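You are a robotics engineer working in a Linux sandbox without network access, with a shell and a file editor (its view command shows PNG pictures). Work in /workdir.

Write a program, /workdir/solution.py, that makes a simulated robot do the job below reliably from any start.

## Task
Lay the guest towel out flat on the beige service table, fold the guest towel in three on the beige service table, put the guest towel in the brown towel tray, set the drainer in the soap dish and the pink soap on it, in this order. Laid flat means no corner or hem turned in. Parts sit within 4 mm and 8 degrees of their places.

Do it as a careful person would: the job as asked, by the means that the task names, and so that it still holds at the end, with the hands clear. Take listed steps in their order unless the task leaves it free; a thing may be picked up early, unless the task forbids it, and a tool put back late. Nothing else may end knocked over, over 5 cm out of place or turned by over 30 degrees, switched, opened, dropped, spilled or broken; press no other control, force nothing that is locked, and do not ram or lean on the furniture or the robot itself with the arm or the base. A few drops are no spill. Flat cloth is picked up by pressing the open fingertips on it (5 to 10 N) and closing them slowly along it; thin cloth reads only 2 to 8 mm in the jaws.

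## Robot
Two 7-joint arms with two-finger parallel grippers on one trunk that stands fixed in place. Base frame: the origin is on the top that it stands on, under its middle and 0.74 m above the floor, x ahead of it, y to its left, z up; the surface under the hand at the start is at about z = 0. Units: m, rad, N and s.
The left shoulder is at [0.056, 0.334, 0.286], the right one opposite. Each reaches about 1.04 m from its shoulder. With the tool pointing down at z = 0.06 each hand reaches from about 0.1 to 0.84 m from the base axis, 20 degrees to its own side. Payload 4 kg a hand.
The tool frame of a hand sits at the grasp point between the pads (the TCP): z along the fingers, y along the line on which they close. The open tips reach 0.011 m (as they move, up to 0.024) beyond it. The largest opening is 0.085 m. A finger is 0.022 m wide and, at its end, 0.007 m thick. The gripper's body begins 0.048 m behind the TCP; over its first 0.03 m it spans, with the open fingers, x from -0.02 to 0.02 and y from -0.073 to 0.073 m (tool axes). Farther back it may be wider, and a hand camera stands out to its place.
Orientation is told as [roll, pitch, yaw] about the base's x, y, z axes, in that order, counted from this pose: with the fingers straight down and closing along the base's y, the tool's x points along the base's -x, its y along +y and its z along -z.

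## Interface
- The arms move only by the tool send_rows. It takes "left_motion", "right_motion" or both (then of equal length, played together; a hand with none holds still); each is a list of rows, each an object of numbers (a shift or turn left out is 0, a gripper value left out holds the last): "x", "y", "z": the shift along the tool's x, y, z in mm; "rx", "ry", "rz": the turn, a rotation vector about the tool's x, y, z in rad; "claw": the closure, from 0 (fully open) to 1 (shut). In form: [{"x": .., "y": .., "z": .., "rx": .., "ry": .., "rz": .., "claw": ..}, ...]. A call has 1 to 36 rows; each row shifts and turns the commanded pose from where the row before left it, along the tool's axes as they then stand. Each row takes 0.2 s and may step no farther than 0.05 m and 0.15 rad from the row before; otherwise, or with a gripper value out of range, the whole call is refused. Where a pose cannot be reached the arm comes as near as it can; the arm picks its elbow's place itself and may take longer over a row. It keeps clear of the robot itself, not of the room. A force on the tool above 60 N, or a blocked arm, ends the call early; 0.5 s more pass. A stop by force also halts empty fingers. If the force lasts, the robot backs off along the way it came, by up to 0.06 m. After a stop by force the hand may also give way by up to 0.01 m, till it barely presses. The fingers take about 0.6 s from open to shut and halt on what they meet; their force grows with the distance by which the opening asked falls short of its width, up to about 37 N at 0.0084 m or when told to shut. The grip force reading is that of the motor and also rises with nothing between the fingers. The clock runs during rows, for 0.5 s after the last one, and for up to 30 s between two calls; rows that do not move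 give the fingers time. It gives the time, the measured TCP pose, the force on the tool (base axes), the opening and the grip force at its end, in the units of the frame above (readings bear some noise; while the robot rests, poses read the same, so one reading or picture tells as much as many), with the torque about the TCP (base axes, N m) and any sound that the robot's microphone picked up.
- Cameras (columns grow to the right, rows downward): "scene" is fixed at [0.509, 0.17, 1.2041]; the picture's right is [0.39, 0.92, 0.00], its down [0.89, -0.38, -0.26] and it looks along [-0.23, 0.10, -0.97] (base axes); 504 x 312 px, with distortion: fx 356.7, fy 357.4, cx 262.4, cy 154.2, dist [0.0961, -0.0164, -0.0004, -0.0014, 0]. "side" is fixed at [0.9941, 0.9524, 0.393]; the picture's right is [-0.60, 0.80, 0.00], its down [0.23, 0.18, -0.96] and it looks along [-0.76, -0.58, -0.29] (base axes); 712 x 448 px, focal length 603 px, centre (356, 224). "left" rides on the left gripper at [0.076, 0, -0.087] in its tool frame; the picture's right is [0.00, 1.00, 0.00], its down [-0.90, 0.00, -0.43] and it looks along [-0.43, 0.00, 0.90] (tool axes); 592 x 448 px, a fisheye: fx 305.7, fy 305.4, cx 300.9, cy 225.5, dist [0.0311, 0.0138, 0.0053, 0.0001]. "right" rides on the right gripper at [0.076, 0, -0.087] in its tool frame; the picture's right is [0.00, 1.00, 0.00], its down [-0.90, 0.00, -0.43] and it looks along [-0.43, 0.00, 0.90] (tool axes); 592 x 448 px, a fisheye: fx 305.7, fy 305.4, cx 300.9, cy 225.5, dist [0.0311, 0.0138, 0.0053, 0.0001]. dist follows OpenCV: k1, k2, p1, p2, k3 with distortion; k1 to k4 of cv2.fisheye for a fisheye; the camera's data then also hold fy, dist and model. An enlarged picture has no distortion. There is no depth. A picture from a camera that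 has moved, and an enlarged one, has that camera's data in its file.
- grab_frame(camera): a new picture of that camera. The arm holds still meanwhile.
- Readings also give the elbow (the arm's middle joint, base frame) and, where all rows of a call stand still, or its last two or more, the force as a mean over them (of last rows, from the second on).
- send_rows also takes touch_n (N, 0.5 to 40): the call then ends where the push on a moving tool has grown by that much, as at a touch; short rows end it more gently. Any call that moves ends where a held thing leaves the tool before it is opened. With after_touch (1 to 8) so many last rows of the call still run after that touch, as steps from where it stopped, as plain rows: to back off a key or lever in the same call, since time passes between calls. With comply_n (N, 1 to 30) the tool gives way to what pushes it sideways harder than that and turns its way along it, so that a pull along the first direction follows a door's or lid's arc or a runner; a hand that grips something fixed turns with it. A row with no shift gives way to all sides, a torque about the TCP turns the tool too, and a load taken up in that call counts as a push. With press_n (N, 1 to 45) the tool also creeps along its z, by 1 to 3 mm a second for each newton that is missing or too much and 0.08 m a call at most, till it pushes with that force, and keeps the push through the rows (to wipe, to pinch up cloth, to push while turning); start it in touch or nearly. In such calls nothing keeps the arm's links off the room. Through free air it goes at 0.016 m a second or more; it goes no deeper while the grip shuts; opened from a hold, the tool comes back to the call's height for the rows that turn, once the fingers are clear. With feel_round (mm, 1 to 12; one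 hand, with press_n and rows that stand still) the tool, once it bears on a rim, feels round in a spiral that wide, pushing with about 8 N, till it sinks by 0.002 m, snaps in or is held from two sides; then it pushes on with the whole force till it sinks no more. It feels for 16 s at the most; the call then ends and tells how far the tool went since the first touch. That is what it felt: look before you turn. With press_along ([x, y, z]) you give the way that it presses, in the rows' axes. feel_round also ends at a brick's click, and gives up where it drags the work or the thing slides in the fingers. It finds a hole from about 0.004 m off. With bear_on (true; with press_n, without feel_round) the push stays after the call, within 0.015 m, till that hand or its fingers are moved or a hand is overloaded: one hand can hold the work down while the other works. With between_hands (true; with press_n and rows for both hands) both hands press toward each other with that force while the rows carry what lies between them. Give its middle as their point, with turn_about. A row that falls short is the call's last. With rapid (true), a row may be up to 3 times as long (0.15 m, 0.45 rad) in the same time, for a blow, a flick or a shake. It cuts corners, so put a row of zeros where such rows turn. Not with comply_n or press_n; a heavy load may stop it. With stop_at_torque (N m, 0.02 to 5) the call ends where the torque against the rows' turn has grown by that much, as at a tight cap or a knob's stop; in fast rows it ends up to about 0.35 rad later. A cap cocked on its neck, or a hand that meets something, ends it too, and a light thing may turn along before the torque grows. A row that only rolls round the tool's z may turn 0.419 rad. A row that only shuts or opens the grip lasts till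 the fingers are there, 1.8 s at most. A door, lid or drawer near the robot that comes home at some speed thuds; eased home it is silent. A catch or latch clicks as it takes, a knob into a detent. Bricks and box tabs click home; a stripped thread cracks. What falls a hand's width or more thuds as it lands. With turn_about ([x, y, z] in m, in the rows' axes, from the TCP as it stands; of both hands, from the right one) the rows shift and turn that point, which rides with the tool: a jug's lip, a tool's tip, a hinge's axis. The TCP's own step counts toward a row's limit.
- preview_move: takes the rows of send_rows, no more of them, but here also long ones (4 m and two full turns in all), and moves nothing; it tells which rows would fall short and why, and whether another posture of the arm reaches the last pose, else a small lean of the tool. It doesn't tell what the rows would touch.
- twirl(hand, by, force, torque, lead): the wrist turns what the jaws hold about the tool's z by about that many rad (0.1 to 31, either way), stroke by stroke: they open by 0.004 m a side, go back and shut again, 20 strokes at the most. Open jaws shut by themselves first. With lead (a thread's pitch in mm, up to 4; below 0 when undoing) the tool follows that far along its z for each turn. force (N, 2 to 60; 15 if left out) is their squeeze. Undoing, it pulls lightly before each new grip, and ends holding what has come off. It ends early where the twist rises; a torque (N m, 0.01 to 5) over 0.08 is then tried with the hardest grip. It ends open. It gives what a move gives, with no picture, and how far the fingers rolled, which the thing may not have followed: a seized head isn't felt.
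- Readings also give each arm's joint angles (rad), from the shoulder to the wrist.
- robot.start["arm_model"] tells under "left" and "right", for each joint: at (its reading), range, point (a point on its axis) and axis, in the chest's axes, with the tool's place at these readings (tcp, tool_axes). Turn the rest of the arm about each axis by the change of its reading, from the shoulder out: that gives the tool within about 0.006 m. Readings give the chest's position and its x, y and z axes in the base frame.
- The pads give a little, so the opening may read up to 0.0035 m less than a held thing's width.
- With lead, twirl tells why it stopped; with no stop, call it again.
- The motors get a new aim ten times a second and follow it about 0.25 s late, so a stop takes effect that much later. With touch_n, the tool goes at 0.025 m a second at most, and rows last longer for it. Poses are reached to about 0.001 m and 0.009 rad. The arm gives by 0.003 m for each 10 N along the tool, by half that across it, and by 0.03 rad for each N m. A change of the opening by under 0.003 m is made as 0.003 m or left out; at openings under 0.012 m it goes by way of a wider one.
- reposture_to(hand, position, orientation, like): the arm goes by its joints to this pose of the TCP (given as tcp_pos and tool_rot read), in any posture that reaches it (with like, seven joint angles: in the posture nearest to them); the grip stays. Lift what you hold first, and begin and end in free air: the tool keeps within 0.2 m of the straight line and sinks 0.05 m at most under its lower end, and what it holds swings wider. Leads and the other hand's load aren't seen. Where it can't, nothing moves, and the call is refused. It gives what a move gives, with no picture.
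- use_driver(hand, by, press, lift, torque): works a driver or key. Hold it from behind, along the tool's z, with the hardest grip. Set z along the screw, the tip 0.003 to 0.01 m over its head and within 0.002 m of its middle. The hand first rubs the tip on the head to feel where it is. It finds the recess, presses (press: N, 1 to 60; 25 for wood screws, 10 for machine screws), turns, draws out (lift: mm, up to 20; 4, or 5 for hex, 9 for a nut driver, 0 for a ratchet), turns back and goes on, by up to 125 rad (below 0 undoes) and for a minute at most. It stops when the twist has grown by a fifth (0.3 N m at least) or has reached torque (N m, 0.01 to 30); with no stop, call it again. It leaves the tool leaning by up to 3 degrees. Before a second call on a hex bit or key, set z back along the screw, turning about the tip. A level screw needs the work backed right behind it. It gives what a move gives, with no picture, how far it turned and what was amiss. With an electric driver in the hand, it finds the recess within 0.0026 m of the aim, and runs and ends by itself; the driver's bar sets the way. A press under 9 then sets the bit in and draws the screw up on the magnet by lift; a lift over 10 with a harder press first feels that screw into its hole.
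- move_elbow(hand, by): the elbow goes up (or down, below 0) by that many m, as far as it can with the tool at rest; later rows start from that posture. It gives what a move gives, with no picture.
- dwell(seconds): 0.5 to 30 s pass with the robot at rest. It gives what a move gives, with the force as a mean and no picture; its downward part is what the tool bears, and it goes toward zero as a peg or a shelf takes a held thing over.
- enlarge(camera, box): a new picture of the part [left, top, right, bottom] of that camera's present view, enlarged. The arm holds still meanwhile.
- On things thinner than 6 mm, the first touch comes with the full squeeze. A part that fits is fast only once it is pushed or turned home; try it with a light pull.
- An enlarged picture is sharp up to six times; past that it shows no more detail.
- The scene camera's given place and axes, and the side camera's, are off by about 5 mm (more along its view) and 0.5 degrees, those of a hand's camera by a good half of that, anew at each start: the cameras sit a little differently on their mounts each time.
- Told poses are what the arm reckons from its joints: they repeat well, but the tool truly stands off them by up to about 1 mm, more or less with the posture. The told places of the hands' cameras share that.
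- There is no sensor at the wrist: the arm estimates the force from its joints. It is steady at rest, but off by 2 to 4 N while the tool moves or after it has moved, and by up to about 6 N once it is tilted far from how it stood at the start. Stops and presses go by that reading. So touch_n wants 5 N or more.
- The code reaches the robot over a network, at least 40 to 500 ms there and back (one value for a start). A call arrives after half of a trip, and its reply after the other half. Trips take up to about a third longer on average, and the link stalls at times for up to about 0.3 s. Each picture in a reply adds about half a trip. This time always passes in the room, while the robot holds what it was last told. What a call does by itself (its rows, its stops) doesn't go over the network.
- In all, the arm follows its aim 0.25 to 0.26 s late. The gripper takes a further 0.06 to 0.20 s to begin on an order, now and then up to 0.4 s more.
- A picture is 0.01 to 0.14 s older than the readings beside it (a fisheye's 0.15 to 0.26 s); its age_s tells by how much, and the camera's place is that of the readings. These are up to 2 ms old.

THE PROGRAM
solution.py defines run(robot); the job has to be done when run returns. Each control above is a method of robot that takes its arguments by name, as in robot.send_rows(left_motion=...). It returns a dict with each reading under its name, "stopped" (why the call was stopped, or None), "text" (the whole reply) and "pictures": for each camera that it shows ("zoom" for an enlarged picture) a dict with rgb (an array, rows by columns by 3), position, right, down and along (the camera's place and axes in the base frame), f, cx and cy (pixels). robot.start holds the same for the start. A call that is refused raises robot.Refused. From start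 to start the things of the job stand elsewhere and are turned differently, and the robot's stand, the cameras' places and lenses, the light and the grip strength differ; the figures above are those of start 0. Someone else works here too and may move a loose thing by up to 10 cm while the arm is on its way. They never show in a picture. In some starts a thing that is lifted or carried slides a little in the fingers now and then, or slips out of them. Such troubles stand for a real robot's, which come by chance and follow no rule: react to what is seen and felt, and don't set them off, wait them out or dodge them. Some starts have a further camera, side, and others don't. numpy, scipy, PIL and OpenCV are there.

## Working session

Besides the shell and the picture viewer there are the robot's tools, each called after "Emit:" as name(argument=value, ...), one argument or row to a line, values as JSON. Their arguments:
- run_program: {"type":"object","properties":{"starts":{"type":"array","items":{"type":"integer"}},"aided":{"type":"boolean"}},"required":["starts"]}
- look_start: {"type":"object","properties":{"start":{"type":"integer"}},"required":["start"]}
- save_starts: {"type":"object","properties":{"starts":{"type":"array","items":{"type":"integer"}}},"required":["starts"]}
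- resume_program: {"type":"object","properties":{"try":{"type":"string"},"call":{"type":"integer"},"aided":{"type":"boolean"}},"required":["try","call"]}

Start 0 reads:
t: 0.0
left_tcp_pos: [0.1684, 0.6628, 0.3233]
left_tool_rot: [0.0, 0.0, 0.0]
left_wrist_force: [-0.1, -0.1, 0.0]
left_wrist_torque: [0.01, 0.0, 0.0]
left_opening: 0.0851
left_grasp_force: 0.0
left_joint angles: [-0.846, 0.101, 0.464, 1.709, -0.045, 1.342, -1.824]
left_elbow: [0.0859, 0.3682, 0.7041]
right_tcp_pos: [0.3735, 0.0442, 0.2744]
right_tool_rot: [0.0, 0.0, 0.0]
right_wrist_force: [0.0, -0.1, -0.1]
right_wrist_torque: [0.01, 0.02, -0.03]
right_opening: 0.0851
right_grasp_force: 0.1
right_joint angles: [0.876, 0.452, 0.009, 1.377, -0.003, 1.311, 2.274]
right_elbow: [0.1819, -0.1921, 0.664]
chest position: [-0.0, -0.0001, 0.2857]
chest axes: [[1.0, 0.0, 0.0], [0.0, 1.0, 0.0], [0.0, 0.0, 1.0]]
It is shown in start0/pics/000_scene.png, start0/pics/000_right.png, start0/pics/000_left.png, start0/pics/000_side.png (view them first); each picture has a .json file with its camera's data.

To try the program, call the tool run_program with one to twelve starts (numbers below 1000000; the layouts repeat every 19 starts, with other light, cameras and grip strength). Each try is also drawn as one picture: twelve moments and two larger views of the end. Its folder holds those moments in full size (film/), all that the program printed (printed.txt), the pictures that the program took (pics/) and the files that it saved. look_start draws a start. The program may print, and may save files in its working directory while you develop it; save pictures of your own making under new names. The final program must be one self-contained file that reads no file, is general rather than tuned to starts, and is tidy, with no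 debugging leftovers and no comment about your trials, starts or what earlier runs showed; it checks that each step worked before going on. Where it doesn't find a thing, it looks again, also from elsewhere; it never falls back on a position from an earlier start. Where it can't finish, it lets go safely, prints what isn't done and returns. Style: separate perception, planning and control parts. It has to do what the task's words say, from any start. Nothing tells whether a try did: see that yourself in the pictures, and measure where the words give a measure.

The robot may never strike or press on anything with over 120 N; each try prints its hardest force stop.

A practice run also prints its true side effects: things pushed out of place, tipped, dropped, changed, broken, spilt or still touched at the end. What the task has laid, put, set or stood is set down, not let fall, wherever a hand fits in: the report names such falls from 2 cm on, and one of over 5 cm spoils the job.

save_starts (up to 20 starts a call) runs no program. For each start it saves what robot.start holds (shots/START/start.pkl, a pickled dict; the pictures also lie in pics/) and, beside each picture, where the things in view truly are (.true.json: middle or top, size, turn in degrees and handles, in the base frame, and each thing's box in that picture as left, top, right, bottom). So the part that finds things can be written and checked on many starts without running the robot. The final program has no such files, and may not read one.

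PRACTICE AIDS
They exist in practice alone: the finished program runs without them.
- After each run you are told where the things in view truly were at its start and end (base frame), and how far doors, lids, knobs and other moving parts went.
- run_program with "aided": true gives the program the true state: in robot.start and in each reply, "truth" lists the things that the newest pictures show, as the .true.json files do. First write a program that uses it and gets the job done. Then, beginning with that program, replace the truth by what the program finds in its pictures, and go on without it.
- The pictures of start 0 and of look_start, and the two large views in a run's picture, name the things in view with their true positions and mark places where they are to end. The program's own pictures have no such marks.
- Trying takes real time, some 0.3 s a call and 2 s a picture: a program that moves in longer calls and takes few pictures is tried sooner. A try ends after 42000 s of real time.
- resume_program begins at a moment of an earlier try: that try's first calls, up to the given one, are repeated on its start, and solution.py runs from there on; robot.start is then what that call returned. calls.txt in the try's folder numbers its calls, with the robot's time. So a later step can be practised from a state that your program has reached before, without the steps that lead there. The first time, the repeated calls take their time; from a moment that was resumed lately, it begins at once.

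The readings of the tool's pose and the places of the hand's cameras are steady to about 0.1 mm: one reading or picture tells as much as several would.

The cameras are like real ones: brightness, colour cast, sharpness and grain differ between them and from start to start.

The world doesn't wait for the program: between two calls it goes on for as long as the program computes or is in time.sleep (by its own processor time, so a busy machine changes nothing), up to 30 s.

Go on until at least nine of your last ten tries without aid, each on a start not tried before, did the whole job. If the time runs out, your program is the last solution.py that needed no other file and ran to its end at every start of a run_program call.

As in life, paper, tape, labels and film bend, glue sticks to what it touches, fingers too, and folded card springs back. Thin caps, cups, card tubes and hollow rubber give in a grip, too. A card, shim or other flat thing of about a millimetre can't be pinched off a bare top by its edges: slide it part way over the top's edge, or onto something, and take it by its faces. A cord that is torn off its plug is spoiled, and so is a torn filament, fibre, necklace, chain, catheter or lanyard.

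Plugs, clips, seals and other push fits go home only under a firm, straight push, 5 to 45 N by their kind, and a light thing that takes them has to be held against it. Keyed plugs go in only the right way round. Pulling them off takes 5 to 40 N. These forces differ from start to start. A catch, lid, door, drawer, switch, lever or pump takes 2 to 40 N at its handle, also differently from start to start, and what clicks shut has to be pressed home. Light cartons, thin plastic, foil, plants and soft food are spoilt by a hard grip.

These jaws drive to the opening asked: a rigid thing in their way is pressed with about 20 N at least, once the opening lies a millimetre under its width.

```bash
cd /workdir; ls -laR . | head -60; nproc; free -g; python3 -c "import cv2, numpy, scipy; print(cv2.__version__, numpy.__version__, scipy.__version__)"; python3 --version; pip list 2>/dev/null
```

```text
.:
total 16
drwxr-xr-x  4 agent agent 4096 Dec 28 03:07 .
drwxr-xr-x 22 root  root  4096 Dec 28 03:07 ..
drwxr-xr-x  2 agent agent 4096 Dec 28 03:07 pics
drwxr-xr-x  3 agent agent 4096 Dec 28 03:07 start0

./pics:
total 8
drwxr-xr-x 2 agent agent 4096 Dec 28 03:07 .
drwxr-xr-x 4 agent agent 4096 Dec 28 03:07 ..

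./start0:
total 12
drwxr-xr-x 3 agent agent 4096 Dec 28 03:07 .
drwxr-xr-x 4 agent agent 4096 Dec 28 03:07 ..
drwxr-xr-x 2 agent agent 4096 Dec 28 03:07 pics

./start0/pics:
total 1384
drwxr-xr-x 2 agent agent   4096 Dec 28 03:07 .
drwxr-xr-x 3 agent agent   4096 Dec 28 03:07 ..
-rw-r--r-- 1 agent agent    271 Jan  1  1970 000_left.json
-rw-r--r-- 1 agent agent 354597 Jan  1  1970 000_left.png
-rw-r--r-- 1 agent agent    269 Jan  1  1970 000_right.json
-rw-r--r-- 1 agent agent 334973 Jan  1  1970 000_right.png
-rw-r--r-- 1 agent agent    272 Jan  1  1970 000_scene.json
-rw-r--r-- 1 agent agent 254585 Jan  1  1970 000_scene.png
-rw-r--r-- 1 agent agent    196 Jan  1  1970 000_side.json
-rw-r--r-- 1 agent agent 439507 Jan  1  1970 000_side.png
2
               total        used        free      shared  buff/cache   available
Mem:               3           0           3           0           0           3
Swap:              0           0           0
4.12.0 2.3.5 1.16.1
Python 3.13.15
```

View /workdir/start0/pics/000_scene.png

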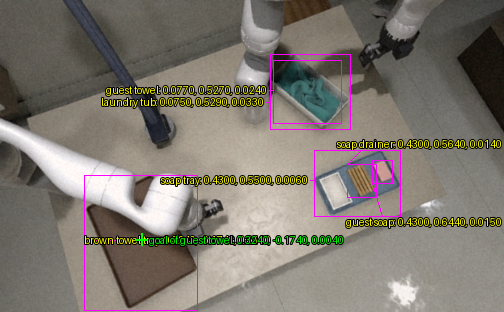

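View /workdir/start0/pics/000_right.png

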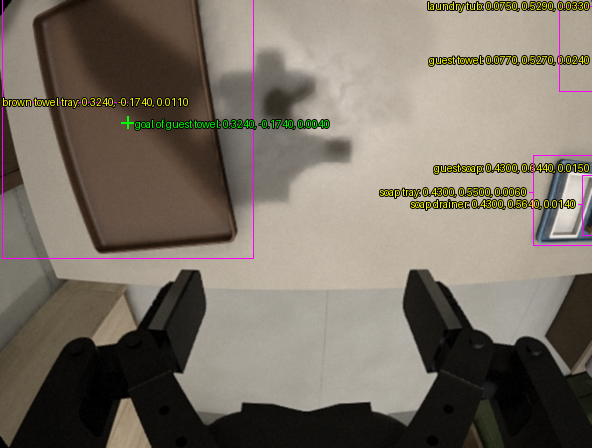

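View /workdir/start0/pics/000_left.png

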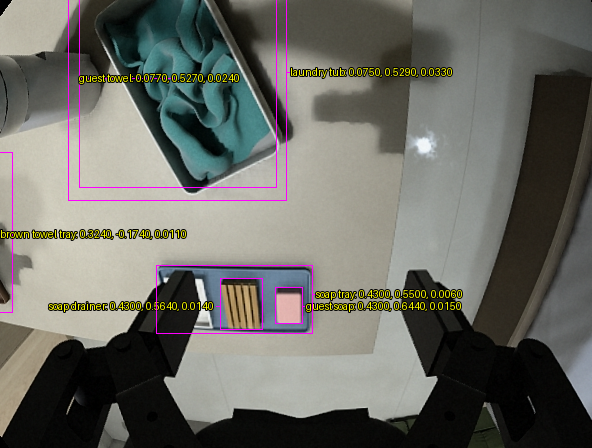

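View /workdir/start0/pics/000_side.png

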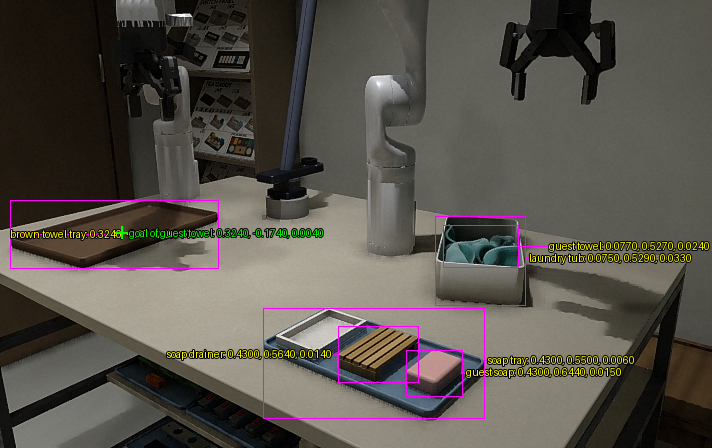

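Emit:
save_starts(
  starts=[0,1,2,3,4,5,6,7,8,9,10,11,12,13,14,15,16,17,18],
)

```text
shots/0: start.pkl, pics/000_scene.true.json, pics/000_right.true.json, pics/000_left.true.json, pics/000_side.true.json
shots/1: start.pkl, pics/000_scene.true.json, pics/000_right.true.json, pics/000_left.true.json, pics/000_side.true.json
shots/2: start.pkl, pics/000_scene.true.json, pics/000_right.true.json, pics/000_left.true.json, pics/000_side.true.json
shots/3: start.pkl, pics/000_scene.true.json, pics/000_right.true.json, pics/000_left.true.json, pics/000_side.true.json
shots/4: start.pkl, pics/000_scene.true.json, pics/000_right.true.json, pics/000_left.true.json, pics/000_side.true.json
shots/5: start.pkl, pics/000_scene.true.json, pics/000_right.true.json, pics/000_left.true.json, pics/000_side.true.json
shots/6: start.pkl, pics/000_scene.true.json, pics/000_right.true.json, pics/000_left.true.json, pics/000_side.true.json
shots/7: start.pkl, pics/000_scene.true.json, pics/000_right.true.json, pics/000_left.true.json, pics/000_side.true.json
shots/8: start.pkl, pics/000_scene.true.json, pics/000_right.true.json, pics/000_left.true.json, pics/000_side.true.json
shots/9: start.pkl, pics/000_scene.true.json, pics/000_right.true.json, pics/000_left.true.json, pics/000_side.true.json
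shots/10: start.pkl, pics/000_scene.true.json, pics/000_right.true.json, pics/000_left.true.json, pics/000_side.true.json
shots/11: start.pkl, pics/000_scene.true.json, pics/000_right.true.json, pics/000_left.true.json, pics/000_side.true.json
shots/12: start.pkl, pics/000_scene.true.json, pics/000_right.true.json, pics/000_left.true.json, pics/000_side.true.json
shots/13: start.pkl, pics/000_scene.true.json, pics/000_right.true.json, pics/000_left.true.json, pics/000_side.true.json
shots/14: start.pkl, pics/000_scene.true.json, pics/000_right.true.json, pics/000_left.true.json, pics/000_side.true.json
shots/15: start.pkl, pics/000_scene.true.json, pics/000_right.true.json, pics/000_left.true.json, pics/000_side.true.json
shots/16: start.pkl, pics/000_scene.true.json, pics/000_right.true.json, pics/000_left.true.json, pics/000_side.true.json
shots/17: start.pkl, pics/000_scene.true.json, pics/000_right.true.json, pics/000_left.true.json, pics/000_side.true.json
shots/18: start.pkl, pics/000_scene.true.json, pics/000_right.true.json, pics/000_left.true.json, pics/000_side.true.json
```

```bash
cd /workdir; cat start0/pics/*.json; ls -R shots | head -40
```

```text
{"position": [0.0917, 0.6626, 0.4099], "right": [-0.001, 1.0, -0.0007], "down": [0.9034, 0.0012, 0.4287], "along": [0.4287, -0.0002, -0.9034], "f": 305.7, "cx": 300.9, "cy": 225.5, "fy": 305.4, "dist": [0.0311, 0.0138, 0.0053, 0.0001], "model": "fisheye", "age_s": 0.219}{"position": [0.2961, 0.0451, 0.3603], "right": [-0.0005, 1.0, 0.0003], "down": [0.9031, 0.0003, 0.4293], "along": [0.4293, 0.0004, -0.9031], "f": 305.7, "cx": 300.9, "cy": 225.5, "fy": 305.4, "dist": [0.0311, 0.0138, 0.0053, 0.0001], "model": "fisheye", "age_s": 0.24}{"position": [0.509, 0.17, 1.2041], "right": [0.394, 0.9191, 0.0], "down": [0.8886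, -0.381, -0.2553], "along": [-0.2347, 0.1006, -0.9669], "f": 356.7, "cx": 262.4, "cy": 154.2, "fy": 357.4, "dist": [0.0961, -0.0164, -0.0004, -0.0014, 0], "model": "radial", "age_s": 0.074}{"position": [0.9941, 0.9524, 0.393], "right": [-0.602, 0.7985, 0.0], "down": [0.2334, 0.1759, -0.9563], "along": [-0.7636, -0.5757, -0.2923], "f": 602.8, "cx": 356.0, "cy": 224.0, "age_s": 0.057}shots:
0
1
10
11
12
13
14
15
16
17
18
2
3
4
5
6
7
8
9

shots/0:
pics
start.pkl

shots/0/pics:
000_left.json
000_left.png
000_left.true.json
000_right.json
000_right.png
000_right.true.json
000_scene.json
000_scene.png
000_scene.true.json
000_side.json
000_side.png
000_side.true.json

shots/1:
```

```bash
cd /workdir; cat shots/0/pics/000_scene.true.json; echo; python3 -c "
import pickle
s=pickle.load(open('shots/0/start.pkl','rb'))
for k,v in s.items():
    if k=='pictures':
        for c,p in v.items():
            print(c,{a:(b if a!='rgb' else b.shape) for a,b in p.items()})
    else: print(k,':',v)
"
```

```text
{"time_s": 0.0, "things": [{"name": "guest towel", "centre": [0.077, 0.527, 0.024], "corners": [[0.141, 0.628, 0.007], [-0.057, 0.533, 0.031], [-0.012, 0.42, 0.048], [0.207, 0.539, 0.023]], "top_z": 0.062, "own_corners": [[0.2, 0.541, 0.007], [0.141, 0.628, 0.007], [-0.047, 0.54, 0.024], [-0.012, 0.42, 0.048]], "lies_open": 0.27, "box": [273, 60, 341, 123]}, {"name": "beige service table", "top": [0.18, 0.2, 0.0], "size": [1.2, 0.78], "yaw": 90.0}, {"name": "towel tray", "top": [0.324, -0.174, 0.004], "size": [0.222, 0.342], "yaw": 96.0}, {"name": "soap drainer", "centre": [0.43, 0.564, 0.014], "size": [0.097, 0.057, 0.02], "yaw": 180.0, "tilt": 0, "foot_top_z": [0.004, 0.024], "box": [347, 164, 376, 197]}, {"name": "guest soap", "centre": [0.43, 0.644, 0.015], "size": [0.066, 0.042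, 0.022], "yaw": 180.0, "tilt": 0, "foot_top_z": [0.004, 0.026], "box": [372, 160, 392, 183]}, {"name": "laundry tub", "centre": [0.075, 0.529, 0.033], "size": [0.135, 0.26, 0.065], "yaw": 115.0, "tilt": 0, "foot_top_z": [0.0, 0.065], "box": [270, 54, 350, 129]}, {"name": "brown towel tray", "centre": [0.324, -0.174, 0.011], "size": [0.23, 0.35, 0.022], "yaw": 96.0, "tilt": 0, "foot_top_z": [0.0, 0.022], "box": [84, 175, 197, 310]}, {"name": "soap tray", "centre": [0.43, 0.55, 0.006], "size": [0.26, 0.14, 0.012], "yaw": 90.0, "tilt": 0, "foot_top_z": [0.0, 0.012], "box": [314, 150, 400, 216]}]}
stopped : None
text : t: 0.0
left_tcp_pos: [0.1684, 0.6628, 0.3233]
left_tool_rot: [0.0, 0.0, 0.0]
left_wrist_force: [-0.1, -0.1, 0.0]
left_wrist_torque: [0.01, 0.0, 0.0]
left_opening: 0.0851
left_grasp_force: 0.0
left_joint angles: [-0.846, 0.101, 0.464, 1.709, -0.045, 1.342, -1.824]
left_elbow: [0.0859, 0.3682, 0.7041]
right_tcp_pos: [0.3735, 0.0442, 0.2744]
right_tool_rot: [0.0, 0.0, 0.0]
right_wrist_force: [0.0, -0.1, -0.1]
right_wrist_torque: [0.01, 0.02, -0.03]
right_opening: 0.0851
right_grasp_force: 0.1
right_joint angles: [0.876, 0.452, 0.009, 1.377, -0.003, 1.311, 2.274]
right_elbow: [0.1819, -0.1921, 0.664]
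chest position: [-0.0, -0.0001, 0.2857]
chest axes: [[1.0, 0.0, 0.0], [0.0, 1.0, 0.0], [0.0, 0.0, 1.0]]
t : 0.0
left_tcp_pos : [0.1684, 0.6628, 0.3233]
left_tool_rot : [0.0, 0.0, 0.0]
left_wrist_force : [-0.1, -0.1, 0.0]
left_wrist_torque : [0.01, 0.0, 0.0]
left_opening : 0.0851
left_grasp_force : 0.0
left_joint angles : [-0.846, 0.101, 0.464, 1.709, -0.045, 1.342, -1.824]
left_elbow : [0.0859, 0.3682, 0.7041]
right_tcp_pos : [0.3735, 0.0442, 0.2744]
right_tool_rot : [0.0, 0.0, 0.0]
right_wrist_force : [0.0, -0.1, -0.1]
right_wrist_torque : [0.01, 0.02, -0.03]
right_opening : 0.0851
right_grasp_force : 0.1
right_joint angles : [0.876, 0.452, 0.009, 1.377, -0.003, 1.311, 2.274]
right_elbow : [0.1819, -0.1921, 0.664]
chest position : [-0.0, -0.0001, 0.2857]
chest axes : [[1.0, 0.0, 0.0], [0.0, 1.0, 0.0], [0.0, 0.0, 1.0]]
scene {'position': array([0.509 , 0.17  , 1.2041]), 'right': array([0.394 , 0.9191, 0.    ]), 'down': array([ 0.8886, -0.381 , -0.2553]), 'along': array([-0.2347,  0.1006, -0.9669]), 'f': 356.7, 'cx': 262.4, 'cy': 154.2, 'fy': 357.4, 'dist': array([ 0.0961, -0.0164, -0.0004, -0.0014,  0.    ]), 'model': 'radial', 'age_s': 0.074, 'rgb': (312, 504, 3)}
right {'position': array([0.2961, 0.0451, 0.3603]), 'right': array([-5.e-04,  1.e+00,  3.e-04]), 'down': array([9.031e-01, 3.000e-04, 4.293e-01]), 'along': array([ 4.293e-01,  4.000e-04, -9.031e-01]), 'f': 305.7, 'cx': 300.9, 'cy': 225.5, 'fy': 305.4, 'dist': array([0.0311, 0.0138, 0.0053, 0.0001]), 'model': 'fisheye', 'age_s': 0.24, 'rgb': (448, 592, 3)}
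left {'position': array([0.0917, 0.6626, 0.4099]), 'right': array([-1.e-03,  1.e+00, -7.e-04]), 'down': array([0.9034, 0.0012, 0.4287]), 'along': array([ 4.287e-01, -2.000e-04, -9.034e-01]), 'f': 305.7, 'cx': 300.9, 'cy': 225.5, 'fy': 305.4, 'dist': array([0.0311, 0.0138, 0.0053, 0.0001]), 'model': 'fisheye', 'age_s': 0.219, 'rgb': (448, 592, 3)}
side {'position': array([0.9941, 0.9524, 0.393 ]), 'right': array([-0.602 ,  0.7985,  0.    ]), 'down': array([ 0.2334,  0.1759, -0.9563]), 'along': array([-0.7636, -0.5757, -0.2923]), 'f': 602.8, 'cx': 356.0, 'cy': 224.0, 'age_s': 0.057, 'rgb': (448, 712, 3)}
arm_model : {'left': {'at': [-0.84596, 0.10123, 0.46443, 1.70903, -0.04608, 1.34233, -1.82369], 'range': [[-3.05433, 3.05433], [-2.19911, 2.19911], [-3.05433, 3.05433], [0.03491, 2.53073], [-3.05433, 3.05433], [-2.04204, 2.04204], [-3.05433, 3.05433]], 'point': [[0.06, 0.33, -0.1283], [0.056, 0.3336, 0.0], [0.0653, 0.3537, 0.2093], [0.0856, 0.368, 0.4184], [0.1423, 0.5629, 0.3708], [0.1682, 0.6628, 0.3468], [0.1683, 0.6628, 0.1794]], 'axis': [[0.0, 0.0, -1.0], [-0.7486, 0.663, 0.0], [0.067, 0.0757, 0.9949], [-0.9647, 0.2593, 0.0453], [0.2428, 0.9432, -0.2266], [-0.9684, 0.2494, 0.0005], [-0.0005, 0.0, -1.0]], 'slides': [False, False, False, False, False, False, False], 'tcp': [0.1682, 0.6628, 0.0373], 'tool_axes': [[-1.0, -0.0009, 0.0005], [-0.0009, 1.0, 0.0], [-0.0005, 0.0, -1.0]]}, 'right': {'at': [0.87581, 0.45239, 0.00838, 1.37724, -0.00401, 1.31144, 2.27469], 'range': [[-3.05433, 3.05433], [-2.19911, 2.19911], [-3.05433, 3.05433], [0.03491, 2.53073], [-3.05433, 3.05433], [-2.04204, 2.04204], [-3.05433, 3.05433]], 'point': [[0.06, -0.33, -0.1283], [0.0641, -0.3334, 0.0], [0.1279, -0.2669, 0.1893], [0.1819, -0.1922, 0.3784], [0.3074, -0.0344, 0.3251], [0.3736, 0.0438, 0.298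], [0.3734, 0.044, 0.1305]], 'axis': [[0.0, 0.0, 1.0], [-0.768, 0.6404, 0.0], [-0.2799, -0.3357, -0.8994], [-0.7632, 0.6462, -0.0037], [-0.6254, -0.7372, 0.2559], [-0.7625, 0.647, 0.0003], [-0.0002, -0.0006, 1.0]], 'slides': [False, False, False, False, False, False, False], 'tcp': [0.3735, 0.0441, -0.0115], 'tool_axes': [[-1.0, -0.0003, -0.0002], [-0.0003, 1.0, 0.0006], [0.0002, 0.0006, -1.0]]}}
```

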